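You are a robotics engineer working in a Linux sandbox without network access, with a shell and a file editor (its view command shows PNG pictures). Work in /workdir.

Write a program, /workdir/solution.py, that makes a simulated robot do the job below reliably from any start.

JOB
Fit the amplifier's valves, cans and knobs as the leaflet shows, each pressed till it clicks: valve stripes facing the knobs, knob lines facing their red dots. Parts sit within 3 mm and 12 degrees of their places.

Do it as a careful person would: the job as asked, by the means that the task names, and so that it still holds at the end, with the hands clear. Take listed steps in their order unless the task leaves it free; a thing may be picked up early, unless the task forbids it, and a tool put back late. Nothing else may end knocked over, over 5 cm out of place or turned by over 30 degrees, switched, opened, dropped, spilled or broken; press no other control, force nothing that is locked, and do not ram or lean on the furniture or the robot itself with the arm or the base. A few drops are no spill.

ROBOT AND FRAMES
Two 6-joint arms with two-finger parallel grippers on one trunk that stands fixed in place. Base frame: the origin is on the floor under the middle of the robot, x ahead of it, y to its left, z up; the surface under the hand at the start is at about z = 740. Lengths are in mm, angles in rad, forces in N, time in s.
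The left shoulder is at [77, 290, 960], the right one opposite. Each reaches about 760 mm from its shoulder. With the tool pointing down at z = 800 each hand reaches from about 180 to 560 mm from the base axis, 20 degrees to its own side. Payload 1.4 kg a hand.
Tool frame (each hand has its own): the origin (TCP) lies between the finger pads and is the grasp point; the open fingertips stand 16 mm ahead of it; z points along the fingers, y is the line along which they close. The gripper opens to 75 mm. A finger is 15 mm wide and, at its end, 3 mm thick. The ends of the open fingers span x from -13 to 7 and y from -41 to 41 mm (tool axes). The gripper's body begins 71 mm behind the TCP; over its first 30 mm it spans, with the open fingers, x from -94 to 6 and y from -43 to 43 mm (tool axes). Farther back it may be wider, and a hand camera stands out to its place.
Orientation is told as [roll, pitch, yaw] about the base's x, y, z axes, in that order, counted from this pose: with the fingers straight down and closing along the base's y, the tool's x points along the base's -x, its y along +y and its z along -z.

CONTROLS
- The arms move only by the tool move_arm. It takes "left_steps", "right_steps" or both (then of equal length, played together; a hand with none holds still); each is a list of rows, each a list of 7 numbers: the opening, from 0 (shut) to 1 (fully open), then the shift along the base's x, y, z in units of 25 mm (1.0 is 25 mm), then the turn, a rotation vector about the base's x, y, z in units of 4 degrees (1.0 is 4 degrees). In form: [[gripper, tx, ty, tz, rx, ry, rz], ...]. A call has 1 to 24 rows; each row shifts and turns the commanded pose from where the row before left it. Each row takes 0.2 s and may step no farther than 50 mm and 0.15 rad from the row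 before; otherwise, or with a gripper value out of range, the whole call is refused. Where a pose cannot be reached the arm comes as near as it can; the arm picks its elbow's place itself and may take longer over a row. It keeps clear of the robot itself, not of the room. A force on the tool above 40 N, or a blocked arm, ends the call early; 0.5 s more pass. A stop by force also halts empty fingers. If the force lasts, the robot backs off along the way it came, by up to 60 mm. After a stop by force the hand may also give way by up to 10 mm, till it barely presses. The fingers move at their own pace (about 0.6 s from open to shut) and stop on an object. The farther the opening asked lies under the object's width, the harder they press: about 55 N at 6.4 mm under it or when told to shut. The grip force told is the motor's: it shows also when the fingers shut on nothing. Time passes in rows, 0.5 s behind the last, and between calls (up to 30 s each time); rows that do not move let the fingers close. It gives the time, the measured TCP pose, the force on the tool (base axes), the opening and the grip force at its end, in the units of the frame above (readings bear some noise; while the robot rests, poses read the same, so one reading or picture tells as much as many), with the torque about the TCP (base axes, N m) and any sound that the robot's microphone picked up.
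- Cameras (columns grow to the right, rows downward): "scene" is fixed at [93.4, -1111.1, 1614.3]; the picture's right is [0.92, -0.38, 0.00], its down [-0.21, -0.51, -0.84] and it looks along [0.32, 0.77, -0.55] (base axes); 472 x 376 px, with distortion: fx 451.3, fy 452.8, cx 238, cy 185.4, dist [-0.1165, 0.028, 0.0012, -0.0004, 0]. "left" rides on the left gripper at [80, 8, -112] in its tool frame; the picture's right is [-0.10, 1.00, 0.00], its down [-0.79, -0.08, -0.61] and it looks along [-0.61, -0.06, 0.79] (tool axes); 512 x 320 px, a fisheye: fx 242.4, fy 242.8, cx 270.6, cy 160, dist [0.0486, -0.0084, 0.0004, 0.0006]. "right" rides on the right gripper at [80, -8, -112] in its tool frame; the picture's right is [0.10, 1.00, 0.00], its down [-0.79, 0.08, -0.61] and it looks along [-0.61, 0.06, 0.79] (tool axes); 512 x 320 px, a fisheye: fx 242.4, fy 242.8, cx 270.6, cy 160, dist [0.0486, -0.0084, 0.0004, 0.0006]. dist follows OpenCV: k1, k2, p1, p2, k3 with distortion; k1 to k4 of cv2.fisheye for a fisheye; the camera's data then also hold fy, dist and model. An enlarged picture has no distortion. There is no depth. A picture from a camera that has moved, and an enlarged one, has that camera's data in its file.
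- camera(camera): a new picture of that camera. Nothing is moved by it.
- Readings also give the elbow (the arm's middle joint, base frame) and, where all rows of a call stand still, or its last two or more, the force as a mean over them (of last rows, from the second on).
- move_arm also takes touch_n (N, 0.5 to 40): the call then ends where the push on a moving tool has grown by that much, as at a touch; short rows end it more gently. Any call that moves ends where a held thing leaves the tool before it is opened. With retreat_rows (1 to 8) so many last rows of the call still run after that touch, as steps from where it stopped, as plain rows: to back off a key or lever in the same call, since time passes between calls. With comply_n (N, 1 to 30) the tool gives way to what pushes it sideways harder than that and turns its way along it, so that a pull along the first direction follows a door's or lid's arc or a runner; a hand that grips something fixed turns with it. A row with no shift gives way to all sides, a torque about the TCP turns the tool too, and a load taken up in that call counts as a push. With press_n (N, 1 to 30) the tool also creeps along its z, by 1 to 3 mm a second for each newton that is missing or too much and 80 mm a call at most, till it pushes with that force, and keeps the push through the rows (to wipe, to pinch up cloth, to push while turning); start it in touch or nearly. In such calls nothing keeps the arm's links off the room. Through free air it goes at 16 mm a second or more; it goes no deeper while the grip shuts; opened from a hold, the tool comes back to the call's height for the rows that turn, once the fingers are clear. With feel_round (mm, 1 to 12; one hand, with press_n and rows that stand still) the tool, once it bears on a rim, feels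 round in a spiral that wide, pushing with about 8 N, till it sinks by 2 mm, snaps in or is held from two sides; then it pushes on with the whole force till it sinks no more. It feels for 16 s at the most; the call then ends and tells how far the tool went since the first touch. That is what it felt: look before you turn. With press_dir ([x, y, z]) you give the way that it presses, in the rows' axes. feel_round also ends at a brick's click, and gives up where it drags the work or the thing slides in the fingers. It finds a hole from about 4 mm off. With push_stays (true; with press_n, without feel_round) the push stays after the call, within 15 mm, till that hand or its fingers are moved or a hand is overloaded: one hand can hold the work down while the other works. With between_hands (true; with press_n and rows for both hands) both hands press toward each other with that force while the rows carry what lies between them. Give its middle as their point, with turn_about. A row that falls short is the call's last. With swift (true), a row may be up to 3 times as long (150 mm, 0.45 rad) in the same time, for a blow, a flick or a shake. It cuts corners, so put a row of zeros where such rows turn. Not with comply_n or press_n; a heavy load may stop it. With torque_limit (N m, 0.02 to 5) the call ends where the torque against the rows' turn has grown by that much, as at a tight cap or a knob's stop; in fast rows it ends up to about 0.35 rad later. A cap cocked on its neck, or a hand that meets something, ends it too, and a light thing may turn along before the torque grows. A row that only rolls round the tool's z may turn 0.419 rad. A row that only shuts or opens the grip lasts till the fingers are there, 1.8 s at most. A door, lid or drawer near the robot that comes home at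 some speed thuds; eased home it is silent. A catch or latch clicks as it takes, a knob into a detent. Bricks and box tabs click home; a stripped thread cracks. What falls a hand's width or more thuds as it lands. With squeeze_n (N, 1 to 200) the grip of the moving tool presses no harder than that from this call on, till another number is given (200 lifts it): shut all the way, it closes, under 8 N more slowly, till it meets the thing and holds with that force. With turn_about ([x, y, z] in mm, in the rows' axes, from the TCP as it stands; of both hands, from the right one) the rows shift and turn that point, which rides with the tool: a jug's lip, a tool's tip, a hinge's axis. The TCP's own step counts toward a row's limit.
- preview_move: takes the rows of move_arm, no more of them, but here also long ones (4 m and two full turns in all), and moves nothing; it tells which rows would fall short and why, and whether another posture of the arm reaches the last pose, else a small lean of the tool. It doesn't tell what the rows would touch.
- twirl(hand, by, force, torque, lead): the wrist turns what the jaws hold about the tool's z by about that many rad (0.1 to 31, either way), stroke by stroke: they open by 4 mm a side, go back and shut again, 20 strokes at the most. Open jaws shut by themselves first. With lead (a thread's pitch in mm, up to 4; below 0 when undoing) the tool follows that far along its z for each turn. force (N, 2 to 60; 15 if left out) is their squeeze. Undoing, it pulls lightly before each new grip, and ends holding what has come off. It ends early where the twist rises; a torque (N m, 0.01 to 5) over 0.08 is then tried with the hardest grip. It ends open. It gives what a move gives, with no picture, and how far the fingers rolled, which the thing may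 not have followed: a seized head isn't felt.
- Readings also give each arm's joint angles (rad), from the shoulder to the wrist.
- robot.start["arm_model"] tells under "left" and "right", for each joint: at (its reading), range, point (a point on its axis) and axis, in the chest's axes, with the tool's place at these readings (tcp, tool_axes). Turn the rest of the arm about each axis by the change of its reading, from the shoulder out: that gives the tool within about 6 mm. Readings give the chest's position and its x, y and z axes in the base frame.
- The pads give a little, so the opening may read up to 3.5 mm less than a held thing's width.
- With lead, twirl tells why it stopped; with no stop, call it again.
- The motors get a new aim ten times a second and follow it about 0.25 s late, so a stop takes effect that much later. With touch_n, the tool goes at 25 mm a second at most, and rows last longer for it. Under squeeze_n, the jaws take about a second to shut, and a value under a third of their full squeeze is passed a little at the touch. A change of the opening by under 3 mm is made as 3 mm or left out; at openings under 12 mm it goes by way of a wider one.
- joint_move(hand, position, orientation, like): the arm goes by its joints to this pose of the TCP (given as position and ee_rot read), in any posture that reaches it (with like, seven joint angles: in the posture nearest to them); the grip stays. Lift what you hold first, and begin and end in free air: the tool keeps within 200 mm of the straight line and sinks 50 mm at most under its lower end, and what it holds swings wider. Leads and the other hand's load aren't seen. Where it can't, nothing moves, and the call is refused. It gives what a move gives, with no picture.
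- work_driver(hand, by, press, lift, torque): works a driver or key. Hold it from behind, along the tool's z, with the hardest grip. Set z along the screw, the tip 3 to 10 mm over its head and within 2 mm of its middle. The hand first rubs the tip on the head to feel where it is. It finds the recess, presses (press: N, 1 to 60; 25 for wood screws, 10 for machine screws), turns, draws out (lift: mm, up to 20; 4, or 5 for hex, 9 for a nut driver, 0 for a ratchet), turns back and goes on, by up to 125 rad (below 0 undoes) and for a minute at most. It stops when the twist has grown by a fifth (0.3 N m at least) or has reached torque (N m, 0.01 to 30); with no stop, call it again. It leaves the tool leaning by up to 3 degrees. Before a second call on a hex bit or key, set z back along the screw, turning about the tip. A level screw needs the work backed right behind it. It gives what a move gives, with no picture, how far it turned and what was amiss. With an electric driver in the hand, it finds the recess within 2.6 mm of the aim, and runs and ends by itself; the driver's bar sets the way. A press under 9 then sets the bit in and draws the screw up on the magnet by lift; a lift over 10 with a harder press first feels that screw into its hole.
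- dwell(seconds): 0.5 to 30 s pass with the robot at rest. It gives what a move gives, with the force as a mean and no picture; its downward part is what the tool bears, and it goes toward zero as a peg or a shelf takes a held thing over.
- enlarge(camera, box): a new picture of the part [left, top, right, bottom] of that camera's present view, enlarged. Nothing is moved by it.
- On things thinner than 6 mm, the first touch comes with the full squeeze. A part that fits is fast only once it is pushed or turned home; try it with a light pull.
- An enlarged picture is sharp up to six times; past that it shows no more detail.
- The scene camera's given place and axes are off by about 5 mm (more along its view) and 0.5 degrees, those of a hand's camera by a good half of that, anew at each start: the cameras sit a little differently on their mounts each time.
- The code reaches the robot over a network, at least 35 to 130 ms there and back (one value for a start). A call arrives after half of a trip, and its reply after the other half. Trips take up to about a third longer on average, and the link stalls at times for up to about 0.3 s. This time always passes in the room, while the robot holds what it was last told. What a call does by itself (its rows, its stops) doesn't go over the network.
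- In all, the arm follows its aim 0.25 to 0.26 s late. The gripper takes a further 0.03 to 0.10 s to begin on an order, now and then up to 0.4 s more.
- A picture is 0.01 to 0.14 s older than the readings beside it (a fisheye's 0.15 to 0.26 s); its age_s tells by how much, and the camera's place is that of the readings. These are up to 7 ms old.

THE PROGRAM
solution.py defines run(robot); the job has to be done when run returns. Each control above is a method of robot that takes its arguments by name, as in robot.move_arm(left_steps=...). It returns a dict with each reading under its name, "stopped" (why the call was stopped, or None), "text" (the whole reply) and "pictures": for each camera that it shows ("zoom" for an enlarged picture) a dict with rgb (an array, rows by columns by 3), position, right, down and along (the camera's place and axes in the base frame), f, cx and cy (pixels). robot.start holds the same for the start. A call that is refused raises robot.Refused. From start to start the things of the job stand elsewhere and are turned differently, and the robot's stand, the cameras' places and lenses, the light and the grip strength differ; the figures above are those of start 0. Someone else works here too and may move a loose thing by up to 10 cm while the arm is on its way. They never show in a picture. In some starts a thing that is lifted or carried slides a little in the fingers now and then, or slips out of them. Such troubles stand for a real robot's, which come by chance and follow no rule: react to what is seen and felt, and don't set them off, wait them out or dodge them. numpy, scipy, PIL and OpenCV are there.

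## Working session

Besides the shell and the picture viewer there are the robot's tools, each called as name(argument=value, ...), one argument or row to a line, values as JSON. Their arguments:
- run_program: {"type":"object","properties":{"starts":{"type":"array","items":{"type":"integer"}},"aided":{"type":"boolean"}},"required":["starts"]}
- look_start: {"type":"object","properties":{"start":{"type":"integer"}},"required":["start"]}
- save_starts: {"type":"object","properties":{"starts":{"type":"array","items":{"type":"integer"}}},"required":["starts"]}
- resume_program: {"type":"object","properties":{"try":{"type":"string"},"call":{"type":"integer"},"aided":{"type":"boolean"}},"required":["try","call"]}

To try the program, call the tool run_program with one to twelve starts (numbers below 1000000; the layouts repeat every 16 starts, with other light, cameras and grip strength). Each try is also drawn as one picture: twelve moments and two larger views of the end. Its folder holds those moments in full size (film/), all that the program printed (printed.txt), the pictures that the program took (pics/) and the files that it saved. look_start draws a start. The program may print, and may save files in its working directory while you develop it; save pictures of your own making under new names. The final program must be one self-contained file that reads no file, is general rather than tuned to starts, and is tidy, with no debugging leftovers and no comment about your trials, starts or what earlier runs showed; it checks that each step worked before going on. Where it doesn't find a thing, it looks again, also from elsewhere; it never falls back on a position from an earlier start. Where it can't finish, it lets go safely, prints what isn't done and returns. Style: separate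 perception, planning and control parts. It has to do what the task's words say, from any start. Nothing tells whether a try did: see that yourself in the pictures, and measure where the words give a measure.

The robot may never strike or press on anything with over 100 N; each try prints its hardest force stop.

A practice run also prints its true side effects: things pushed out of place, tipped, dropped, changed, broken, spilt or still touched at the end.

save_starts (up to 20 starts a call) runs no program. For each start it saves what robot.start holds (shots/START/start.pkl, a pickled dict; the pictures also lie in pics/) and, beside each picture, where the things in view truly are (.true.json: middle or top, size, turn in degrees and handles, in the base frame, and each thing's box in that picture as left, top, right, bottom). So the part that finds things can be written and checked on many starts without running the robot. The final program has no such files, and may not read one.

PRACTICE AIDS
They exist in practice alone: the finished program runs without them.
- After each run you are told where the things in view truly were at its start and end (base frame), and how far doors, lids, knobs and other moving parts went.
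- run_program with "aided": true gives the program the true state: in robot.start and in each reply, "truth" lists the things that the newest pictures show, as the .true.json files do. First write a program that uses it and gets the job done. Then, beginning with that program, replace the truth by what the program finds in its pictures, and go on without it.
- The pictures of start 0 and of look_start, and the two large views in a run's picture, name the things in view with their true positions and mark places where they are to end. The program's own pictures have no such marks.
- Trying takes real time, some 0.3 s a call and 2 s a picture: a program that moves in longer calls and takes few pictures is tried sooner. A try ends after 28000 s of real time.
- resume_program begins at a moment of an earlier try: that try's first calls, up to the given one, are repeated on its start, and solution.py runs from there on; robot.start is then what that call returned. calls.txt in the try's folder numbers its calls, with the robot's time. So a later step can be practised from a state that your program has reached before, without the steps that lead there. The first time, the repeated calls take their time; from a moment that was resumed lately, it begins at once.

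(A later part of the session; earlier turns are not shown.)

```bash
cd /workdir; cat src/g_job.py
```

```text
# ======================================================================================
# The job
# ======================================================================================

class Rig:
    """Moves the arms through the scene and looks at it. At most one part is held at a time."""
    SEEN_BALLS = 70     # a hand's camera sees only so many of its own arm's balls

    def __init__(self, robot):
        self.scene = Scene()
        self.calibration = self.scene.calibration
        self.arms = Arms(robot, self.calibration)
        self.rng = np.random.default_rng(0)
        self.holder = self.part = self.grasp = None

    def hold(self, hand, part, grasp):
        self.holder, self.part, self.grasp = hand, part, grasp

    def held(self):
        """The held part, at the pose that the readings give."""
        self.part.pose = self.arms.tool(self.holder) @ inverse(self.grasp)
        return self.part

    def carried(self, hand):
        balls = hand_balls(hand, self.arms.width(hand))
        return np.vstack([balls, part_balls(self.part.kind, inverse(self.grasp))]) if hand == self.holder else balls

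    def arm(self, hand, tools=()):
        """Balls that cover an arm where it is and at the tool poses."""
        q = [self.arms.joints(hand)] + [self.calibration.joints(hand, T)[0] for T in tools]
        centres, radii = arm_balls(self.calibration, hand, np.array(q), self.carried(hand))
        return centres.reshape(-1, 3), np.tile(radii, len(q))

    def body(self, hand):
        """Balls that cover an arm without what it holds."""
        return arm_balls(self.calibration, hand, self.arms.joints(hand), hand_balls(hand, self.arms.width(hand)))

    def room(self, hand, other_tools=()):
        return Room(self.calibration, hand, self.scene.obstacles(), self.arm(OTHER[hand], other_tools))

    def rooms_alone(self, without=None):
        """Each arm's room with the other arm out of the way."""
        return {hand: Room(self.calibration, hand, self.scene.obstacles(without)) for hand in HANDS}

    def go(self, hand, q):
        path = plan_trip(self.room(hand), self.arms.joints(hand), q, self.carried(hand), self.rng)
        if not path and OTHER[hand] != self.holder and self.park(OTHER[hand]):
            path = plan_trip(self.room(hand), self.arms.joints(hand), q, self.carried(hand), self.rng)
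        if not path:
            raise Trouble(f"the {hand} arm finds no clear way")
        self.arms.travel(hand, path)

    def go_to(self, hand, tool):
        q, margin = self.calibration.joints(hand, tool)
        if margin < 0.01:
            raise Trouble(f"the {hand} arm cannot reach its goal")
        self.go(hand, q)

    def park(self, hand):
        """Takes an arm out of the way; tells whether it had to move."""
        q = self.calibration.joints(hand, pose(turn(2, 0.5 * SIDE[hand]) @ TOOL_DOWN, (250, 400 * SIDE[hand], 960)))[0]
        if joint_travel(q, self.arms.joints(hand)) < 30:
            return False
        path = plan_trip(self.room(hand), self.arms.joints(hand), q, self.carried(hand), self.rng)
        if not path:
            raise Trouble(f"the {hand} arm finds no way to its resting place")
        self.arms.follow(hand, path)
        return True

    def make_way(self, hand, tools):
        """Parks the other arm if it is near where this one is going."""
        centres, radii = self.arm(hand, tools)
        count = len(radii) // (len(tools) + 1)
        if ball_gap(centres[count:], radii[count:], *self.arm(OTHER[hand])) < 60:
            self.park(OTHER[hand])

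    def escape(self, hand):
        """Draws a hand out from among things."""
        room, carried = self.room(hand), self.carried(hand)
        for _ in range(2):
            if room.clearance(self.arms.joints(hand)[None], carried)[0] < 10:
                tool = plan_escape(room, self.arms.tool(hand), carried)
                if tool is not None:
                    self.arms.slide(hand, tool, 8)

    def look(self, hand, target, radius, search=False):
        view = self.arms.look(hand, target, radius)
        view.balls = tuple(np.concatenate([own[:self.SEEN_BALLS], other]) for own, other in zip(self.body(hand), self.body(OTHER[hand])))
        view.labels = self.scene.segmenter(view.rgb, view.scale(target))
        self.scene.fix_on_plate(view, search)
        return view

    def move_to_view(self, hand, target, distances, earlier, worth=None, other_tools=(), flattest=25):
        """Takes a camera to a new view of the target; tells whether there was one."""
        solids, balls = self.scene.solids(), self.body(OTHER[hand])
        worth = worth or (lambda eyes: 4 * clear_share(eyes, target + 80 * CIRCLE[::30] + 20 * UP, solids, balls))
        q = plan_view(self.room(hand, other_tools), self.arms.joints(hand), self.carried(hand),
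                      target, distances, earlier, worth, self.rng, flattest)
        if q is None:
            return False
        try:
            self.go(hand, q)
        except Trouble as trouble:
            print(f"Leaving out a view: {trouble}.")
            self.escape(hand)
            return False
        return True

    def move_to_part(self, hand, part, earlier, other_tools=(), mark=2.0, flattest=15):
        """Takes a camera to a new view of a part."""
        solids, balls = self.scene.solids(part), self.body(OTHER[hand])
        if len(other_tools):
            q = self.calibration.joints(OTHER[hand], other_tools[0])[0]
            balls = arm_balls(self.calibration, OTHER[hand], q, hand_balls(OTHER[hand], self.arms.width(OTHER[hand])))
        return self.move_to_view(hand, part.middle, (150, 330), earlier,
                                 lambda eyes: sight_worth(part, eyes, solids, balls, mark), other_tools, flattest)

    def find_amplifier(self, hand):
        """Views of the amplifier's plate, as many as it takes to calibrate the arm."""
        views, placed, count = [], 0, max(1, 6 - len(self.calibration.sightings[hand]))
        self.park(OTHER[hand])
        for attempt in range(count + 8):
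            if placed or (self.calibration.places and attempt < 2):
                target, radius, distances = self.calibration.amplifier[:3, 3], 150, (200, 300)
            else:
                target, radius, distances = np.array([470, 0, PLATE_Z]) + 100 * CIRCLE[attempt * 137 % 360] * (attempt > 1), 210, (260, 330)
            if self.move_to_view(hand, target, distances, views, flattest=40 if placed else 55):
                views.append(self.look(hand, target, radius, search=True))
                placed += views[-1].dots >= 12
            if placed == count:
                return views
        raise Trouble("the amplifier is not to be seen")

    def scan(self, hand, views, enough):
        """Adds views of the leaflet, and of a hand's side of the table until all of it is seen well enough."""
        mine = []
        self.park(OTHER[hand])
        for _ in range(8):
            target, seen = self.scene.least_seen(views, SIDE[hand])
            if seen > enough:
                break
            if self.move_to_view(hand, target, (260, 400), mine[-3:], flattest=35):
                mine.append(self.look(hand, target, 180))
                views.append(mine[-1])
        for side in (-1, 1) * (self.scene.leaflet is None):
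            target = np.array([780, 130 * side + 60 * SIDE[hand], 860])
            if self.move_to_view(hand, target, (380, 520), [], flattest=15):
                views.append(self.look(hand, target, 330))

    def survey(self):
        """Looks over the whole table, and again more closely while a thing is missing."""
        views = []
        for sweep, enough in enumerate((3.0, 4.4)):
            for hand in HANDS[::(-1) ** sweep]:
                views += [] if sweep else self.find_amplifier(hand)
                self.scan(hand, views, enough)
            for view in views:
                if not view.dots:
                    view.move_to(self.calibration.camera(view))
                view.slack = 1.5
            self.scene.map(views)
            if self.scene.complete():
                return

    def review(self):
        """Looks the amplifier over to see that the fitted parts are still in their places."""
        views, target = [], self.calibration.amplifier[:3, 3] + 20 * UP
        for hand in HANDS:
            self.park(OTHER[hand])
            for _ in range(2):
                if self.move_to_view(hand, target, (230, 330), views, flattest=40):
                    views.append(self.look(hand, target, 170))
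        self.scene.strike_missing(views)


class Fitter(Rig):
    """The skills of the job, each of which checks that it worked."""
    ATTEMPTS = 14
    PRESSES = (25, 30, 35, 39, 43)
    SEARCH = [(0, 0, 0), (0, 0, 0), (1.3, 0, 0), (-1.3, 0, 0), (0, 1.3, 0), (0, -1.3, 0), (0, 0, 10), (0, 0, -10)]  # x, y, degrees

    def __init__(self, robot):
        super().__init__(robot)
        self.shunned = []   # tool poses of the picks tried since the last part went home

    def examine(self, part, hand):
        """Looks closely at a loose part and at what is round it."""
        views, middle = [], part.middle
        self.make_way(hand, [pose(TOOL_DOWN, middle * [0.7, 1, 1] + 120 * UP)])
        for _ in range(3):
            if self.move_to_part(hand, part, views):
                views.append(self.look(hand, middle, 105))
        self.scene.revise_near(views, middle)
        if part not in self.scene.loose:
            raise Trouble(f"a {part.kind.name} is not where it was")
        return views

    def choose(self, kind):
        """The part of a kind to fit next, its place, and the hand that should pick it."""
        if not self.scene.loose_parts(kind):
            self.survey()
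        parts, places = self.scene.loose_parts(kind)[:3], self.scene.open_places(kind)
        if not parts:
            raise Trouble(f"no {kind.name} is to be seen")
        picks = {}
        for part, place in itertools.product(parts, places):
            rooms = self.rooms_alone(part)
            values = grasp_values(rooms, kind, self.scene.home(kind, place))
            picks[part, place] = min((plan_pick(rooms[hand], part, values[hand], self.shunned) for hand in HANDS),
                                     key=lambda pick: pick.cost)

        def total(choice):
            rest = [pick.cost for (part, place), pick in picks.items() if part is not choice[0] and place != choice[1]]
            return 1.01 * min(picks[choice].cost, 50) + min(rest + [40])

        part, place = min(picks, key=total)
        return part, place, picks[part, place].hand or HANDS[int(part.middle[1] < 0)]

    def pick_up(self, part, place, hand):
        views, kind = self.examine(part, hand), part.kind
        rooms = self.rooms_alone(part)
        values = grasp_values(rooms, kind, self.scene.home(kind, place))
        pick = plan_pick(rooms[hand], part, values[hand], self.shunned)
        if pick.hand is None:
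            raise Trouble(f"the {hand} hand cannot get at a {kind.name}")
        self.make_way(hand, pick.way)
        self.arms.set_opening(hand, pick.opening)
        self.shunned.append(pick.way[-1])
        self.go_to(hand, pick.way[0])
        way = self.sight_in(hand, part, views, pick.way)
        for tool in [backed_off(way[1], 22), backed_off(way[1], 8), *way[1:]]:
            self.arms.reach(hand, tool, 6, 1.5, 3)
        if np.linalg.norm(self.arms.miss(hand, way[-1])) > 4:
            raise Trouble(f"the {hand} hand is held up on its way to a {kind.name}")
        self.scene.loose.remove(part)
        part.may_have_rolled(10 if part.lying else 2)
        self.grip(hand, part, pick.grasp)
        self.arms.slide(hand, shifted(self.arms.tool(hand), 30 * UP), 8)
        self.check_grip()

    def sight_in(self, hand, part, views, way):
        """The way to a part, corrected by a last look from where it begins."""
        view = self.look(hand, part.middle, 0.5 * part.kind.top + 35)
        solids = self.scene.solids(part)
        for earlier in views:
            earlier.slack = max(earlier.slack, 1.2)
        view.slack = 0.2
        T = fit_outlines(outlines_of(part.kind), part.pose, views + [view], solids, near_pose(part.kind, part.pose, 3, 0.03))[0]
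        score, sight = agreement(part.kind, T[None], [view], solids)
        pad = apply(way[-1], PAD)
        shift = apply(T @ inverse(part.pose), pad) - pad
        if sight[0] > 0.25 and score[0] < 0.5 or np.linalg.norm(shift) > 5:
            self.shunned.pop()
            raise Trouble(f"a {part.kind.name} has moved")
        part.pose = shifted(part.pose, shift)
        return shifted(way, shift)

    def grip(self, hand, part, grasp):
        self.arms.shut(hand)
        self.hold(hand, part, grasp)
        self.check_grip()

    def gripping(self, hand, kind):
        return 0.6 * kind.width_at(kind.top - 6) < self.arms.width(hand) < kind.width + 4

    def check_grip(self):
        if not self.gripping(self.holder, self.part.kind):
            raise Trouble(f"the {self.holder} hand has no proper hold of a {self.part.kind.name}")

    def look_at_held(self, hand):
        part = self.held()
        return self.look(hand, part.middle, 0.5 * part.kind.top + 60)

    def measure_held(self, views, play):
        """Learns from views how the held part sits in the fingers."""
        part, tool, solids = self.held(), self.arms.tool(self.holder), self.scene.solids()
        T, score, sight = fit_held(part.kind, part.pose, tool, views, solids, play)
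        if sight > 0.2 and score < 0.45:
            raise Trouble(f"the {part.kind.name} does not sit in the {self.holder} hand as it should")
        part.pose = T
        read_mark(part, views, solids)
        self.grasp = inverse(part.pose) @ tool

    def inspect(self):
        """Finds out how the held part sits and where its mark is."""
        hand = self.holder
        views = [self.look_at_held(hand)]
        self.measure_held(views, 1)
        for _ in range(3):
            if self.part.oriented(16):
                break
            q = plan_showing(self.rooms_alone()[hand], self.arms.joints(hand), self.part, self.grasp, self.rng)
            if q is not None:
                self.make_way(hand, [self.calibration.tool(hand, q)])
                self.go(hand, q)
            views = [self.look_at_held(hand)]
            if self.move_to_part(OTHER[hand], self.held(), [], mark=12, flattest=-20):
                views.append(self.look_at_held(OTHER[hand]))
                views[-1].slack = 2.0
            self.measure_held(views, 2)

    def homes(self, place):
        """The poses at which the held part would be home."""
        home = self.scene.home(self.part.kind, place)
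        return home @ pose(turn(2, np.arange(0, 360, 10 if self.part.kind.facing is None else 360) * DEG))

    def bring_home(self, place):
        """Fits the held part, after passing it between the hands until one can."""
        kind, rooms = self.part.kind, self.rooms_alone()
        values = grasp_values(rooms, kind, self.scene.home(kind, place))
        for _ in range(6):
            self.inspect()
            homes = self.homes(place)
            costs = fit_costs(rooms[self.holder], kind, homes[0], inverse(homes[0]) @ homes @ self.grasp)
            direct = costs.min() if self.part.oriented(16) else np.inf
            meeting = Meeting(np.inf)
            if direct > HANDOVER_COST + 1:
                meeting = plan_meeting(rooms, kind, self.holder, self.grasp,
                                       expected_values(self.part, values[OTHER[self.holder]]), self.rng)
            if np.isfinite(direct) and direct <= meeting.cost:
                return self.fit(place, homes[np.argmin(costs)])
            if not np.isfinite(meeting.cost):
                break
            self.hand_over(meeting)
        self.put_down()
        raise Trouble(f"no hand could take the {kind.name} to its place")

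    def hand_over(self, meeting):
        giver, taker, part, kind = self.holder, OTHER[self.holder], self.part, self.part.kind
        self.make_way(giver, [self.calibration.tool(giver, meeting.giver)])
        self.go(giver, meeting.giver)
        self.arms.set_opening(taker, open_width(kind))
        views = [self.look_at_held(giver)]
        if self.move_to_part(taker, self.held(), views, mark=0, flattest=-20):
            views.append(self.look_at_held(taker))
        self.go_to(taker, backed_off(self.held().pose @ meeting.grasp, 60))
        views.append(self.look_at_held(taker))
        for view in views:
            view.slack = 3.0 if view.hand == giver else 1.0
        views[-1].slack = 0.2
        planned, solids = self.held().pose, self.scene.solids()
        T, score, _ = fit_held(kind, planned, self.arms.tool(giver), views, solids, 3)
        tool = T @ meeting.grasp
        if score < 0.5 or np.linalg.norm(apply(tool, PAD) - apply(planned @ meeting.grasp, PAD)) > 7:
            self.grasp = inverse(T) @ self.arms.tool(giver)
            raise Trouble(f"the {kind.name} has slid in the {giver} hand")
        for back in (30, 12, 0):
            self.arms.reach(taker, backed_off(tool, back), 8, 1.5, 3)
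        grasp = centred(inverse(T) @ self.arms.tool(taker))
        self.arms.shut(taker)
        if not self.gripping(taker, kind):
            self.arms.set_opening(taker, open_width(kind))
            self.arms.slide(taker, backed_off(tool, 60))
            raise Trouble(f"the {taker} hand missed the {kind.name}")
        self.arms.set_opening(giver, open_width(kind))
        self.hold(taker, part, grasp)
        part.may_have_rolled(2)
        self.arms.slide(giver, backed_off(self.arms.tool(giver), 60), 10)
        self.check_grip()

    def above(self, home, height):
        return shifted(home, height * UP) @ self.grasp

    def height(self):
        return self.held().pose[2, 3] - PLATE_Z

    def fit(self, place, home):
        """Brings the held part over its place, lets it in, presses it home and lets go."""
        hand, kind = self.holder, self.part.kind
        anchor = self.approach(home)
        try:
            self.insert(home, anchor)
            self.press()
        except Trouble:
            if self.gripping(hand, kind):
                self.arms.slide(hand, shifted(self.arms.tool(hand), max(kind.hover + 8 - self.height(), 1) * UP), 6)
            raise
        self.scene.fitted.append((kind, place))
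        self.shunned = []
        self.let_go(open_width(kind) - 4)

    def approach(self, home):
        """Takes the held part to just above its place, after posting the other hand's camera
        where it sees that place. Gives that camera's view of the plate, or None."""
        hand, helper, kind = self.holder, OTHER[self.holder], self.part.kind
        low, high, places = kind.rim + 6, kind.hover + 8, len(self.calibration.places)
        way = [self.above(home, low), self.above(home, 0), self.above(home, high), backed_off(self.above(home, 0), 45)]
        self.make_way(hand, way)
        self.go(hand, lifted(self.room(hand), self.calibration.joints(hand, way[2])[0], self.carried(hand)))
        views, anchor = [self.look(hand, home[:3, 3], 120, search=True)], None
        hovering = Part(kind, shifted(home, low * UP), self.part.odds)
        for _ in range(3):
            if self.move_to_part(helper, hovering, views, way, flattest=22):
                anchor = self.look(helper, home[:3, 3] + 15 * UP, 95, search=True)
                views.append(anchor)
                if anchor.dots >= 8:
                    break
        if not any(view.dots for view in views):
            self.find_amplifier(helper)
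        if len(self.calibration.places) > places:
            raise Trouble("the amplifier has moved")
        self.go_to(hand, way[2])
        return anchor

    def insert(self, home, anchor):
        """Lines the held part up with its place and lets it in, trying round about if it does not go."""
        hand, kind = self.holder, self.part.kind
        self.arms.clicked()
        self.align(home, anchor, 3)
        self.arms.reach(hand, self.above(home, kind.hover + 6), 6, 1.5)
        for x, y, roll in self.SEARCH:
            aim = home @ pose(turn(2, roll * DEG), (x, y, 0))
            self.arms.slide(hand, self.above(aim, kind.rim + 6), 6, 0.4)
            self.align(home, anchor, 1.5)
            if self.let_in(aim):
                return
        raise Trouble(f"the {kind.name} does not go into its place")

    def align(self, home, anchor, play):
        """Measures the held part against the plate, with both cameras if the other is at its post."""
        hand, kind = self.holder, self.part.kind
        views = [self.look_at_held(hand)]
        if anchor and joint_travel(anchor.q, self.arms.joints(anchor.hand)) < 6:
            views.append(self.look_at_held(anchor.hand))
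            self.scene.fix_like(views[-1], anchor)
        for view in views:
            view.slack = view.slack if view.dots else 1.5
        self.measure_held(views, play)
        if not all(can_seat(self.rooms_alone()[hand], kind, self.above(home, height)) for height in (0, kind.rim + 6)):
            raise Trouble(f"the {kind.name} cannot be fitted as it is held")

    def let_in(self, home):
        """Lowers the held part gently, correcting it on the way; tells whether it went in."""
        hand, rim = self.holder, self.part.kind.rim
        tip = apply(inverse(self.grasp), -rim / 2 * UP)
        for height in (rim + 3.5, rim + 2, rim + 1.5):
            self.arms.slide(hand, self.above(home, height), 3, 0.4)
            if np.linalg.norm(self.arms.miss(hand, self.above(home, height), tip)[:2]) < 0.7:
                break
        for height, stuck in ((rim - 7, rim - 2.5), (0, 5.5)):
            self.arms.slide(hand, self.above(home, height), 3)
            if self.height() > stuck:
                self.arms.push(hand, 6)
            if self.height() > stuck:
                self.arms.slide(hand, self.above(home, rim + 9), 5)
                return False
        return True

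    def press(self):
        """Presses the held part down, harder each time, until it clicks."""
        q = self.arms.joints(self.holder)
        self.make_way(self.holder, self.calibration.tool(
            self.holder, q + np.array([[0.5], [1]]) * HARDEST_PRESS * pressing_lead(self.holder, q)))
        for force in self.PRESSES:
            self.arms.push(self.holder, force)
            if self.arms.clicked():
                return
        raise Trouble(f"the {self.part.kind.name} does not click")

    def let_go(self, opening):
        hand = self.holder
        self.arms.set_opening(hand, opening)
        self.hold(None, None, None)
        self.arms.slide(hand, backed_off(self.arms.tool(hand), 45), 10)

    def put_down(self):
        """Sets the held part down on a free piece of the table."""
        hand, part = self.holder, self.part
        tool = plan_rest(self.rooms_alone()[hand], part.kind, self.grasp, self.rng)
        if tool is None:
            raise Trouble(f"there is nowhere to set the {part.kind.name} down")
        self.make_way(hand, [tool, shifted(tool, 30 * UP)])
        self.go_to(hand, shifted(tool, 30 * UP))
        self.arms.slide(hand, shifted(tool, 8 * UP), 6, 0.5)
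        self.arms.slide(hand, tool, 3)
        self.scene.loose.append(Part(part.kind, self.held().pose))
        self.let_go(open_width(part.kind))

    def recover(self):
        """Gets both hands clear after trouble, keeping hold of a part if one is still held."""
        self.arms.wait()
        if self.holder and not self.gripping(self.holder, self.part.kind):
            hand, kind = self.holder, self.part.kind
            fallen = self.held().middle * [1, 1, 0] + 765 * UP
            self.scene.loose.append(Part(kind, pose(p=fallen - kind.middle)))
            self.hold(None, None, None)
            self.arms.set_opening(hand, max(open_width(kind), self.arms.width(hand) + 8))
        for hand in sorted(HANDS, key=lambda hand: hand == self.holder):
            self.escape(hand)

    def fit_next(self, kind):
        """Fits one more part of a kind, trying again after trouble."""
        place, trouble, count = None, None, len(self.scene.fitted)
        for _ in range(self.ATTEMPTS):
            try:
                if trouble:
                    self.recover()
                if len(self.scene.fitted) > count:
                    return
                if not self.holder:
                    part, place, hand = self.choose(kind)
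                    self.pick_up(part, place, hand)
                return self.bring_home(place)
            except Trouble as error:
                trouble = error
                print(f"Trying again: {trouble}.")
        raise trouble

    def finish(self):
        """Leaves nothing in the hands and takes them clear."""
        for _ in range(3):
            try:
                self.recover()
                if self.holder:
                    self.put_down()
                for hand in HANDS:
                    self.park(hand)
                return
            except Trouble as trouble:
                print(f"While clearing the hands: {trouble}.")


def run(robot):
    fitter = Fitter(robot)
    try:
        for _ in range(3):
            for kind in KINDS:
                while fitter.scene.open_places(kind):
                    fitter.fit_next(kind)
            fitter.review()
            if not any(map(fitter.scene.open_places, KINDS)):
                break
    except Trouble as trouble:
        print(f"Stopping: {trouble}.")
    fitter.finish()
    missing = [kind.name for kind in KINDS for _ in fitter.scene.open_places(kind)]
    print("Not fitted: " + ", ".join(missing) + "." if missing else "All parts are fitted and have clicked home.")
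```

```bash
cd /workdir; cat src/e_planning.py
```

```text
# ======================================================================================
# Planning: room around the arms, paths, viewpoints and grasps
# ======================================================================================

FINGER = np.array([
    (6, 14, 2), (2, 14, 2), (-2, 14, 2), (5.7, 9, 2.3), (-6, 9, 2.3), (5.3, 3, 2.7), (-2, 3, 2.7), (-10, 2, 2.7),
    (5, -4, 3.2), (-5, -5, 3.3), (-15, -5, 3.3), (4, -12, 4.3), (-8, -13, 4.5), (-21, -13, 4.5),
    (2, -22, 6.3), (-13, -23, 6.5), (-28, -23, 6.5), (0, -33, 9.5), (-19, -34, 9.5), (-37, -34, 9),
    (-3, -49, 13.5), (-26, -49, 13.5), (-48, -49, 12), (-68, -54, 10), (-86, -57, 9)], float)
PALM = np.array([(x, y, -77, 18) for x in (-2, -30, -56, -82) for y in (-30, 0, 30)]
                + [(-44, 0, z, 36) for z in (-105, -135, -165)] + [(-82, 0, -98, 20)]
                + [(x, 0, -122, 14) for x in (0, 22, 44, 64)], float)
TRAVEL_Z = 866.0
FIXED_SOLIDS = [box(np.eye(4), (-500, -1500, 0), (1500, 1500, TABLE_Z - 1.5)),
                box(np.eye(4), (-200, -400, 0), (150, 400, 1000)), box(np.eye(4), (-200, -110, 0), (90, 110, 1400))]
ANY_PARTS = box(np.eye(4), (250, -700, 0), (900, 700, 846))


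def hand_balls(hand, opening):
    """Balls (x, y, z, radius) that cover a hand, in its tool frame."""
    x, z, r = FINGER.T
    fingers = [np.stack([x, side * (opening / 2 + r), z, r], 1) for side in (-1, 1)]
    sliders = [(x, side * (opening / 2 + 18), -69, 13) for x in (0, -28, -56, -84) for side in (-1, 1)]
    return np.vstack(fingers + [sliders, PALM, (87, 8 * SIDE[hand], -121, 26)])


def part_balls(kind, T):
    """Balls that roughly cover a part."""
    rows = [(*apply(T, (0, 0, z)), 1.15 * r) for r, low, high in kind.drums
            for z in np.linspace(low + min(r, high - low) / 2, high - min(r, high - low) / 2, int((high - low) / r) + 1)]
    return np.array(rows)


def arm_balls(calibration, hand, q, carried):
    """Centres and radii of balls that cover an arm at q, with those `carried` in its tool frame."""
    tool, points, axes = arm_chain(hand, q + calibration.joint_error(hand, q))
    _, shoulder, elbow, wrist, neck, _ = np.moveaxis(points, -2, 0)
    crook = elbow + 55 * unit(np.cross(wrist - elbow, axes[..., 1, :]))
    motor = SIDE[hand] * axes[..., 4, :]
    links = [shoulder + (elbow - shoulder) * k for k in (0.82, 1)]
    links += [crook + (wrist - crook) * k for k in (0, 0.2, 0.4, 0.6, 0.8, 1)]
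    links += [0.85 * neck + 0.15 * wrist + motor * k for k in (0, 32, 60)]
    centres = np.concatenate([apply(tool, carried[:, :3]), np.stack(links, -2)], -2)
    return (apply(calibration.base(hand, calibration.terms[hand]), centres),
            np.concatenate([carried[:, 3], [55] * 3, [45] * 8]))


def ball_gap(a, a_radii, b, b_radii):
    """The least gap between two sets of balls."""
    square = np.sum(a**2, -1)[..., :, None] + np.sum(b**2, -1)[..., None, :] - 2 * a @ np.swapaxes(b, -1, -2)
    return np.min(np.sqrt(np.maximum(square, 0)) - a_radii[:, None] - b_radii, (-2, -1))


class Room:
    """What one arm must keep clear of: solids, and the other arm as balls."""
    FAR = 40.0

    def __init__(self, calibration, hand, solids, other_arm=None):
        self.calibration, self.hand, self.solids, self.other_arm = calibration, hand, FIXED_SOLIDS + solids, other_arm

    def overhead(self):
        """The room above all places where a part may stand."""
        return Room(self.calibration, self.hand, [ANY_PARTS])

    def gaps(self, centres, radii):
        """The gap between each ball and the solids, up to FAR."""
        gaps = np.full(centres.shape[:-1], self.FAR)
        radii = np.broadcast_to(radii, gaps.shape)
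        for solid in self.solids:
            reach = np.abs(solid.pose[:3, :3]) @ solid.half + self.FAR / 2
            near = np.abs(centres[..., 2] - solid.pose[2, 3]) < reach[2] + radii
            for k in (0, 1):
                near &= np.abs(centres[..., k] - solid.pose[k, 3]) < reach[k] + radii
            gaps[near] = np.minimum(gaps[near], solid.distance(centres[near]) - radii[near])
        return gaps

    def clearance(self, q, carried):
        """The arm's least gap to anything, for each row of joint angles."""
        out = []
        for rows in np.array_split(q, len(q) // 200 + 1):
            centres, radii = arm_balls(self.calibration, self.hand, rows, carried)
            gap = self.gaps(centres, radii).min(-1, initial=self.FAR)
            if self.other_arm is not None:
                gap = np.minimum(gap, ball_gap(centres, radii, *self.other_arm))
            out.append(gap)
        return np.concatenate(out)

    def rate(self, tools, carried, wanted=None):
        """Joint margin and clearance at tool poses; the clearance is -FAR where they are out of reach."""
        q, margin = self.calibration.joints(self.hand, tools)
        within = margin > 0.03 if wanted is None else wanted & (margin > 0.03)
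        gap = np.full(len(q), -self.FAR)
        gap[within] = self.clearance(q[within], carried)
        return margin, gap


def joint_travel(a, b):
    """About how far (mm) the hand moves between two postures."""
    return np.linalg.norm((b - a) * [480, 480, 400, 240, 190, 130], axis=-1)


def clear_run(rooms, start, goal, carried):
    """A test for straight runs between postures, which must gain room as they leave the start and the goal."""
    ends = [room.clearance(np.array([start, goal]), carried) for room in rooms]

    def clear(a, b):
        q = np.linspace(a, b, int(joint_travel(a, b) / 10) + 2)
        gained = 0.08 * np.stack([joint_travel(start, q), joint_travel(goal, q)], 1)
        return all(np.all(room.clearance(q, carried) >= np.minimum((end + gained).min(1) - 1, 16))
                   for room, end in zip(rooms, ends))

    return clear


def sprout(hand, tree, start, goal, rng):
    """A path of a tree of paths and a posture to extend it by: toward a random posture, or by a short lift."""
    branch = tree[rng.integers(len(tree))]
    aim, margin = backward(hand, shifted(forward(hand, branch[-1]), rng.uniform(8, 50) * unit(rng.normal(size=3) + UP)))
    if margin > 0.01 and rng.uniform() < 3 / (3 + len(tree)) + 0.1:
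        return branch, aim
    aim = start + rng.uniform() * (goal - start) + rng.normal(size=6) * [0.25, 0.3, 0.3, 0.4, 0.4, 0.5]
    aim = np.clip(aim - [0, 0.3, 0, 0, 0, 0], JOINT_LOW + [0, 0.5, 0.8, 0.1, 0.3, 0.1], JOINT_HIGH - [0, 0, 0.4, 0.1, 0.3, 0.1])
    branch = min(tree, key=lambda path: joint_travel(path[-1], aim))
    return branch, branch[-1] + (aim - branch[-1]) * min(1, rng.uniform(40, 250) / joint_travel(branch[-1], aim))


def plan_path(rooms, start, goal, carried, rng):
    """Postures from start to goal with straight runs between them that are clear in each room, or None."""
    clear = clear_run(rooms, start, goal, carried)
    if clear(start, goal):
        return [start, goal]
    trees = [[[start]], [[goal]]]
    for attempt in range(500):
        grown, other = trees[attempt % 2], trees[1 - attempt % 2]
        branch, aim = sprout(rooms[0].hand, grown, start, goal, rng)
        if not clear(branch[-1], aim):
            continue
        grown.append(branch + [aim])
        meets = min(other, key=lambda path: joint_travel(path[-1], aim))
        if clear(aim, meets[-1]):
            path = branch + [aim] + meets[::-1]
            path = path[::-1] if attempt % 2 else path
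            short, i = [start], 0
            while i < len(path) - 1:
                i = next(j for j in range(len(path) - 1, i, -1) if j == i + 1 or clear(path[i], path[j]))
                short.append(path[i])
            return short
    return None


def lifted(room, q, carried):
    """A posture above q in which the hand would pass over loose parts; q itself if there is none."""
    tool = room.calibration.tool(room.hand, q)
    rise = TRAVEL_Z - np.min(apply(tool, carried[:, :3])[:, 2] - carried[:, 3])
    inward = unit((SHOULDERS[room.hand] - tool[:3, 3]) * [1, 1, 0])
    shifts = np.array([rise * (share * UP + back * inward) for share in (1, 0.6) for back in (0, 0.5, 1)])
    tools = pose(tool[:3, :3], tool[:3, 3] + shifts)
    margin, gap = room.rate(tools, carried)
    good = room.calibration.joints(room.hand, tools)[0][(margin > 0.05) & (gap > 16) & (rise > 15)]
    return next((high for high in good if clear_run([room], q, high, carried)(q, high)), good[0] if len(good) else q)


def plan_trip(room, start, goal, carried, rng):
    """Postures that lead to the goal, well above the table unless the way is short; or None."""
    stops = [start, goal]
    if joint_travel(start, goal) > 170:
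        stops[1:1] = [lifted(room, q, carried) for q in stops]
    path = []
    for a, b in zip(stops, stops[1:]):
        leg = plan_path([room, room.overhead()], a, b, carried, rng) or plan_path([room], a, b, carried, rng)
        if not leg:
            return None
        path += leg[1:] * (a is not b)
    return path


def plan_escape(room, tool, carried):
    """The best short straight way out of a tight place, as a tool pose; or None."""
    back = -tool[:3, 2]
    ways = np.vstack([unit(np.array([back, UP, back + UP])), all_axes(40)])
    tools = pose(tool[:3, :3], tool[:3, 3] + ways[:, None] * np.array([5, 10, 20, 30, 45])[:, None])
    margin, gap = (values.reshape(len(ways), -1) for values in room.rate(tools.reshape(-1, 4, 4), carried))
    worth = 2 * np.minimum(gap, 6).min(1) + np.minimum(gap, 12).mean(1) + 2 * ways @ (back + UP)
    worth[margin.min(1) <= 0.03] = -np.inf
    return tools[np.argmax(worth), -1] if np.isfinite(worth.max()) else None


def viewpoints(room, target, distances, carried, rng, flattest, count=8000):
    """Clear postures whose camera sees the target past the fingers, and the tool's pose in each."""
    azimuth = rng.uniform(-np.pi, np.pi, count)
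    height = rng.uniform(np.sin(flattest * DEG), 1, count)
    outward = np.stack([np.cos(azimuth) * np.sqrt(1 - height**2), np.sin(azimuth) * np.sqrt(1 - height**2), height], 1)
    sight = along_axis(-outward, target + outward * rng.uniform(*distances, (count, 1)))
    aside = turn(2, rng.uniform(-np.pi, np.pi, count)) @ turn(1, rng.uniform(-0.3, 0.3, count)) \
        @ turn(0, rng.uniform(-0.4, -0.2, count))
    tools = sight @ pose(aside) @ inverse(room.calibration.mount(room.hand))
    q, margin = room.calibration.joints(room.hand, tools)
    good = np.flatnonzero((margin > 0.08) & (np.abs(q[:, 4] - np.pi / 2) < 1.1))[:1200]
    good = good[room.overhead().clearance(q[good], carried) > 16][:500]
    good = good[room.clearance(q[good], carried) > 20][:250]
    return q[good], tools[good]


def plan_view(room, now, carried, target, distances, earlier, worth, rng, flattest=25):
    """The best posture for another view of a target, or None. worth(eyes) rates places for the camera."""
    q, tools = viewpoints(room, target, distances, carried, rng, flattest)
    if len(q) == 0:
        return None
    eyes = apply(tools, room.calibration.mount(room.hand)[:3, 3])
    cost = joint_travel(now, q) / 1500 + np.linalg.norm(eyes - target, axis=1) / 250 - worth(eyes)
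    for view in earlier:
        alike = (unit(eyes - target) @ unit(view.camera[:3, 3] - target))
        cost += 2 * np.exp((np.abs(alike) - 1) / 0.18)
        cost += 0.5 * np.exp(-np.sum((q - view.q)[:, 3:]**2, 1) / 0.8) * (view.hand == room.hand)
    return q[np.argmin(cost)]


def clear_share(eyes, points, solids, balls):
    """The share of the points that each eye sees."""
    return 1 - hidden(eyes[:, None], points, solids, balls).mean(1)


def sight_worth(part, eyes, solids, balls, mark=2.0):
    """How much each eye would show of a part's outline and of where its mark may be."""
    kind = part.kind
    outline = lathe([(kind.pieces[0][0, 0], z) for z in (2, min(kind.top - 1, 18), kind.top * 0.8)], 60)
    worth = 4 * clear_share(eyes, apply(part.pose, outline), solids, balls)
    if kind.facing is not None:
        odds = np.roll(part.odds, 7).reshape(24, 15).sum(1)
        angles = 15 * np.flatnonzero(odds > 0.01)
        points, normals = mark_patches(kind)
        points, normals = apply(part.pose, points[3, angles]), normals[angles] @ part.pose[:3, :3].T
        seen = face_on(kind, eyes[:, None], points, normals) * ~hidden(eyes[:, None], points, solids, balls)
        worth += mark * seen @ odds[odds > 0.01]
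    return worth


ROLLS = 24
PITCHES = np.arange(-180, 180, 15) * DEG
HANDOVER_COST = 2.5
SWEEP_COST = 3.0
HARDEST_PRESS = 38.0
MEETING_ZONE = np.array([[270, -220, 820], [520, 220, 1060]])


def grasp_poses(roll, pitch, height, depth):
    """Tool poses in a part's frame, with the fingertips `depth` past a point of its axis."""
    roll, pitch, height, depth = np.broadcast_arrays(roll, pitch, height, depth)
    pad = PAD * [1, 1, 0] + (16 - depth[..., None]) * UP
    return pose(turn(2, roll) @ turn(1, pitch) @ TOOL_DOWN, height[..., None] * UP) @ pose(p=-pad)


def grip_depth(kind):
    return 10 if kind.top > 20 else 7


@functools.cache
def grasps_of(kind):
    """The usual grasps, by roll (first index) and by height and pitch (second index)."""
    pitch, height = np.meshgrid(PITCHES, kind.grips)
    return grasp_poses(np.arange(ROLLS)[:, None] * 2 * np.pi / ROLLS, pitch.ravel(), height.ravel(), grip_depth(kind))


def centred(grasp):
    """The grasp after the pads have brought the part's axis midway between them."""
    part = inverse(grasp)
    axis, point = part[:3, 2], part[:3, 3]
    point = point + axis * ((PAD - point) @ axis)
    R = rotation(np.cross(axis, unit(axis * [1, 0, 1])))
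    return inverse(pose(R, point * [1, 0, 1] - R @ point) @ part)


def gap_cost(gap):
    return np.where(gap > -1.5, 8 / np.maximum(gap, 2)**1.5 + 2 * np.maximum(2 - gap, 0), np.inf)


def margin_cost(margin):
    return np.where(margin > 0.03, 0.04 / np.maximum(margin, 0.03) + 25 * np.maximum(0.1 - margin, 0), np.inf)


def open_width(kind):
    return kind.width + 14


def backed_off(tools, by):
    return tools @ pose(p=-by * UP)


def stay_cost(room, kind, part, tools, opening, lift):
    """The cost of each tool pose for taking a part from its pose, or for leaving it there:
    the open hand moves along its fingers, and the shut hand straight up."""
    opened, shut = hand_balls(room.hand, opening), hand_balls(room.hand, kind.width)
    margin, gap = room.rate(tools, opened)
    for poses, carried in ((backed_off(tools, 20), opened), (backed_off(tools, 45), opened),
                           (shifted(tools, lift / 2 * UP), shut), (shifted(tools, lift * UP), shut)):
        more = room.rate(poses, carried, np.isfinite(gap_cost(gap)))
        margin, gap = np.minimum(margin, more[0]), np.minimum(gap, more[1])
    cost = gap_cost(gap) + margin_cost(margin)
    some = np.isfinite(cost)
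    cost[some] += 0.5 * gap_cost(own_gap(kind, (inverse(part) @ tools)[some], opened))
    return cost


def own_gap(kind, grasps, opened):
    """The open hand's least gap to the part itself, on its way in."""
    centres = apply(np.array([backed_off(grasps, by) for by in (0, 15, 30)]), opened[:, :3])
    gaps = [solid.distance(centres) - opened[:, 3] for solid in part_solids(kind, np.eye(4))]
    return np.min(gaps, (0, 1, 3), initial=99)


def pressing_lead(hand, q):
    """How far each soft joint's command must lead for each newton that the pads push down with."""
    tool, points, axes = arm_chain(hand, q)
    return np.sum(np.cross(apply(tool, PAD)[..., None, :] - points, -UP) * axes, -1) / 1000 / JOINT_STIFFNESS


def fit_costs(room, kind, home, grasps):
    """The cost of fitting a part with each grasp."""
    tools = (home @ grasps).reshape(-1, 4, 4)
    cost = stay_cost(room, kind, home, tools, open_width(kind) - 4, kind.hover + 8)
    q = room.calibration.joints(room.hand, tools)[0]
    lead = HARDEST_PRESS * pressing_lead(room.hand, q)
    beyond = np.maximum(np.maximum(JOINT_LOW - q - lead, q + lead - JOINT_HIGH).max(-1) + 0.05, 0)
    cost += 1.5 * np.abs(lead).max(-1) + 15 * beyond + 1.5 * (1 + tools[:, 2, 2])
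    return cost.reshape(grasps.shape[:-2])


def can_seat(room, kind, tool):
    """Whether a hand that holds a part can be at a tool pose at all."""
    q, margin = room.calibration.joints(room.hand, tool[None])
    return margin[0] > 0 and room.clearance(q, hand_balls(room.hand, kind.width))[0] > -2


def hands_gap(kind, hand, mine, others):
    """The gap between both open hands, for grasps of the one and of the other on the same part."""
    a, b = (np.float32(hand_balls(h, open_width(kind))) for h in (hand, OTHER[hand]))
    relative = np.float32(inverse(mine) @ others)
    return np.concatenate([ball_gap(a[:, :3], a[:, 3], apply(some, b[:, :3]), b[:, 3])
                           for some in np.array_split(relative, len(relative) // 200 + 1)])


def meeting_cost(gap):
    return np.where(gap > 3, HANDOVER_COST + 1.5 * gap_cost(gap - 2), np.inf)


@functools.cache
def grasp_costs(kind):
    """What counts against each usual height and pitch by itself."""
    return 0.5 * gap_cost(own_gap(kind, grasps_of(kind)[0], hand_balls("left", open_width(kind))))


@functools.cache
def handover_costs(kind):
    """The cost of a handover by the right hand's roll from the left's, the left's grasp and the right's."""
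    grasps = grasps_of(kind)
    parts = along_axis(all_axes(80), MEETING_ZONE.mean(0)) @ pose(p=-kind.middle)
    left, right = (np.float32(backward(hand, parts[:, None, None] @ grasps)[1] > 0.15) for hand in HANDS)
    ways = np.array([np.tensordot(left, np.roll(right, -roll, 1), ((0, 1), (0, 1))) for roll in range(ROLLS)])
    own = grasp_costs(kind)
    apart = np.einsum("ai,rbi->rab", grasps[0, :, :3, 2], grasps[:, :, :3, 2]) < 0.5
    roll, a, b = np.nonzero((ways >= 3) & apart & (own[:, None] + own < 2))
    costs = np.full(ways.shape, np.inf)
    costs[roll, a, b] = meeting_cost(hands_gap(kind, "left", grasps[0, a], grasps[roll, b])) + 6 / ways[roll, a, b]
    return costs


def grasp_values(rooms, kind, home):
    """For each hand, the cost from each usual grasp until the part is home, by way of any handovers."""
    values = {hand: fit_costs(rooms[hand], kind, home, grasps_of(kind)) for hand in HANDS}
    if kind.facing is None:
        values = {hand: np.tile(value.min(0), (ROLLS, 1)) for hand, value in values.items()}
    costs, own = handover_costs(kind), grasp_costs(kind)
    for _ in range(3):
        for roll in range(ROLLS):
            values["left"] = np.minimum(values["left"], np.min(
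                costs[roll] + np.roll(values["right"] + own, -roll, 0)[:, None], 2))
            values["right"] = np.minimum(values["right"], np.min(
                costs[roll].T + np.roll(values["left"] + own, roll, 0)[:, None], 2))
    return values


def expected_values(part, values):
    """The values of grasps by their roll from a part's x, given the odds of where its mark is."""
    odds = np.roll(part.odds, 180 // ROLLS).reshape(ROLLS, -1).sum(1)
    expected = sum(chance * np.roll(np.minimum(values, 20), roll, 0) for roll, chance in enumerate(odds))
    on_base = np.repeat(np.array(part.kind.grips) < 20, len(PITCHES))
    return expected + 1.0 * on_base * (part.kind.is_valve and not part.oriented(20))


@dataclass
class Pick:
    cost: float
    hand: str = None
    way: np.ndarray = None      # tool poses from the approach to the grasp
    opening: float = 0.0
    grasp: np.ndarray = None    # the grasp once the fingers have lined the part up


def pick_options(room, part, values, shunned):
    """Tool poses that would grip a part, the grasps that they give and their costs, the cheapest first.
    A lying part may be met askew, as it swivels between the closing fingers."""
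    kind, lying = part.kind, part.lying
    up = np.arctan2(part.pose[2, 1], part.pose[2, 0]) if lying else 0.0
    options = np.meshgrid(up + np.arange(0, 360, 7.5) * DEG, np.arange(len(PITCHES)), np.arange(len(kind.grips)),
                          (0, 3, 6) if lying else (0,), np.array((0, -15, 15, -30, 30) if lying else (0,)) * DEG)
    roll, pitch, grip, shallow, askew = (option.ravel() for option in options)
    height = np.array(kind.grips)[grip]
    grasps = grasp_poses(roll, PITCHES[pitch], height, np.maximum(grip_depth(kind) - shallow, 3))
    pivot = apply(part.pose, height[:, None] * UP)
    tools = pose(turn(2, askew), pivot) @ shifted(part.pose @ grasps, -pivot)
    cost = expected_values(part, values)[np.rint(roll * ROLLS / (2 * np.pi)).astype(int) % ROLLS, grip * len(PITCHES) + pitch]
    cost += 0.02 * shallow**2 + 9 * askew**2 + 1.5 * np.abs(tools[:, 2, 1])
    for tool in shunned:
        cost += 3 * np.exp(-np.sum((tools - tool)[:, :3, :3]**2, (1, 2)))
    order = np.flatnonzero((tools[:, 2, 2] < -0.15) & (room.calibration.joints(room.hand, tools)[1] > 0.03))
    order = order[np.argsort(cost[order])]
    return tools[order], grasps[order], cost[order]


def sweep_ways(room, part, tools, opening, side):
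    """Ways for the open hand to come down round a lying part and to draw it aside with one finger,
    away from what it lies against; and their costs."""
    kind, opened = part.kind, hand_balls(room.hand, opening)
    aside = side * unit(tools[:, :3, 1] * [1, 1, 0])
    slack = (opening - kind.width) / 2
    entry = shifted(tools, (slack - 5) * aside + 0.55 * kind.width / 2 * UP + 5 * UP)
    ends = shifted(tools, (slack + 11) * aside)
    ways = np.stack([backed_off(entry, 45), entry, shifted(entry, 16 * aside), ends], 1)
    core = apply(part.pose, np.linspace(0.1, 0.9, 5)[:, None] * kind.top * UP) + (slack + 11) * aside[:, None]
    free = room.gaps(core + 8 * UP, kind.width / 2).min(1) > 2
    cost = np.where(free, SWEEP_COST, np.inf)
    for poses in (ways[:, 1], ways[:, 3], ways[:, 2], ways[:, 0], shifted(ends, 30 * UP)):
        margin, gap = room.rate(poses, opened, np.isfinite(cost))
        cost += 0.4 * (gap_cost(gap) + margin_cost(margin))
    some = np.isfinite(cost)
    cost[some] += 0.5 * gap_cost(own_gap(kind, inverse(part.pose) @ entry[some], opened))
    return ways, cost


def plan_pick(room, part, values, shunned):
    """The best way for a hand to pick a part up, unlike the `shunned` tool poses."""
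    kind, best = part.kind, Pick(np.inf)
    tools, grasps, costs = pick_options(room, part, values, shunned)
    for some in np.array_split(np.arange(len(costs)), len(costs) // 300 + 1):
        if len(some) == 0 or costs[some[0]] + 0.4 > best.cost:
            break
        ways = np.stack([backed_off(tools[some], 45), tools[some]], 1)
        choices = [(opening, ways, stay_cost(room, kind, part.pose, tools[some], opening, 30))
                   for opening in kind.width + np.array((8, 14, 24) if part.lying else (8, 14))]
        if part.lying and costs[some[0]] + SWEEP_COST < min(best.cost, *((costs[some] + cost).min() for _, _, cost in choices)):
            choices += [(kind.width + 16, *sweep_ways(room, part, tools[some], kind.width + 16, side)) for side in (-1, 1)]
        for opening, ways, cost in choices:
            k = np.argmin(costs[some] + cost)
            if costs[some[k]] + cost[k] < best.cost:
                best = Pick(costs[some[k]] + cost[k], room.hand, ways[k], opening, grasps[some[k]])
    return best


def plan_rest(room, kind, grasp, rng, count=6000):
    """The tool pose that sets a held part down on a free piece of the table, or None.
    If the hand cannot lay it flat, it may be let go on an edge."""
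    lean = rng.choice((0, 0, 0, 0, -15, 15, -30, 30, -45, 45), count) * DEG
    tilt = lean + rng.choice((90,) if kind.is_valve else (0, 90, 180), count) * DEG
    R = turn(2, rng.uniform(0, 7, count)) @ turn(1, tilt) @ turn(2, rng.uniform(0, 7, count))
    depth = np.max([radius * np.abs(np.sin(tilt)) - (z - kind.top / 2) * np.cos(tilt)
                    for radius, *ends in kind.drums for z in ends], 0)
    middles = np.stack([rng.uniform(340, 600, count), SIDE[room.hand] * rng.uniform(100, 500, count), TABLE_Z + depth + 1], 1)
    parts = pose(R, middles) @ pose(p=-kind.middle)
    space = np.min([solid.distance(middles) for solid in room.solids[1:]], 0) - kind.top / 2
    cost = np.where(space > 25, 30 / np.maximum(space, 1) + 1 - R[:, 2, 2] + 8 * np.abs(lean), np.inf)
    some = np.isfinite(cost)
    cost[some] += stay_cost(room, kind, parts[some], parts[some] @ grasp, open_width(kind), 30)
    return parts[np.argmin(cost)] @ grasp if np.isfinite(cost.min()) else None


def meeting_poses(room, kind, grasp, rng):
    """Poses between the arms at which a hand can hold a part and let go of it, and what counts against each."""
    parts = pose(Rotation.random(4000, rng).as_matrix(), rng.uniform(*MEETING_ZONE, (4000, 3))) @ pose(p=-kind.middle)
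    carried = np.vstack([hand_balls(room.hand, open_width(kind)), part_balls(kind, inverse(grasp))])
    margin, gap = room.rate(parts @ grasp, carried)
    margin = np.minimum(margin, room.calibration.joints(room.hand, backed_off(parts @ grasp, 60))[1])
    keep = np.flatnonzero((margin > 0.1) & (gap > 15))[:400]
    return parts[keep], margin_cost(margin[keep]) + (apply(parts[keep], kind.middle)[:, 2] - TABLE_Z) / 300


def plan_showing(room, now, part, grasp, rng):
    """A posture that turns a held part's unseen sides toward the other arm's camera, or None."""
    kind, directions = part.kind, all_axes(120)
    hand = hand_balls(room.hand, kind.width)
    worth = sight_worth(Part(kind, np.eye(4), part.odds), kind.middle + 220 * directions, [],
                        (apply(grasp, hand[:, :3]), hand[:, 3]), 8)
    parts, cost = meeting_poses(room, kind, grasp, rng)
    if len(parts) == 0:
        return None
    middles = apply(parts, kind.middle)
    toward = unit(unit(SHOULDERS[OTHER[room.hand]] + (80, 0, 0) - middles) + 0.8 * UP)
    near = np.exp((np.einsum("pi,pij,dj->pd", toward, parts[:, :3, :3], directions) - 1) / 0.08)
    q = room.calibration.joints(room.hand, parts @ grasp)[0]
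    cost += joint_travel(now, q) / 800 - near @ worth / near.sum(1) + np.abs(middles[:, 1] - 60 * SIDE[room.hand]) / 200
    return q[np.argmin(cost)]


@dataclass
class Meeting:
    cost: float
    giver: np.ndarray = None    # the giver's posture
    grasp: np.ndarray = None    # the taker's grasp


def plan_meeting(rooms, kind, giver, grasp, values, rng):
    """Where the giver should hold a part, and how the other hand should take it."""
    taker, calibration = OTHER[giver], rooms[giver].calibration
    grasps = grasps_of(kind).reshape(-1, 4, 4)
    cost = (values + grasp_costs(kind)).ravel()
    some = np.flatnonzero(np.isfinite(cost) & (grasps[:, :3, 2] @ grasp[:3, 2] < 0.6))
    cost = cost[some] + meeting_cost(hands_gap(kind, giver, grasp, grasps[some]))
    keep = np.argsort(cost)[:250]
    grasps, cost = grasps[some[keep]], cost[keep]

    parts, holding = meeting_poses(rooms[giver], kind, grasp, rng)
    tools = parts[:, None] @ grasps
    cost = cost + holding[:, None] \
        + margin_cost(np.minimum(*(calibration.joints(taker, backed_off(tools, by))[1] for by in (0, 60))) - 0.05)
    for k, j in zip(*np.unravel_index(np.argsort(cost, None)[:300], cost.shape)):
        if not np.isfinite(cost[k, j]):
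            break
        ways = {hand: calibration.joints(hand, np.array([tool, backed_off(tool, 60)]))[0]
                for hand, tool in ((giver, parts[k] @ grasp), (taker, tools[k, j]))}
        hands = {hand: hand_balls(hand, open_width(kind)) for hand in HANDS}
        (a, a_radii), (b, b_radii) = (arm_balls(calibration, hand, ways[hand], hands[hand]) for hand in HANDS)
        links = len(hands[giver])
        apart = min(ball_gap(a[0, links:], a_radii[links:], b[0], b_radii), ball_gap(a[0], a_radii, b[0, links:], b_radii[links:]))
        if apart > 15 and all(rooms[hand].clearance(ways[hand], hands[hand]).min() > 12 for hand in HANDS):
            return Meeting(cost[k, j], ways[giver][0], grasps[j])
    return Meeting(np.inf)
```

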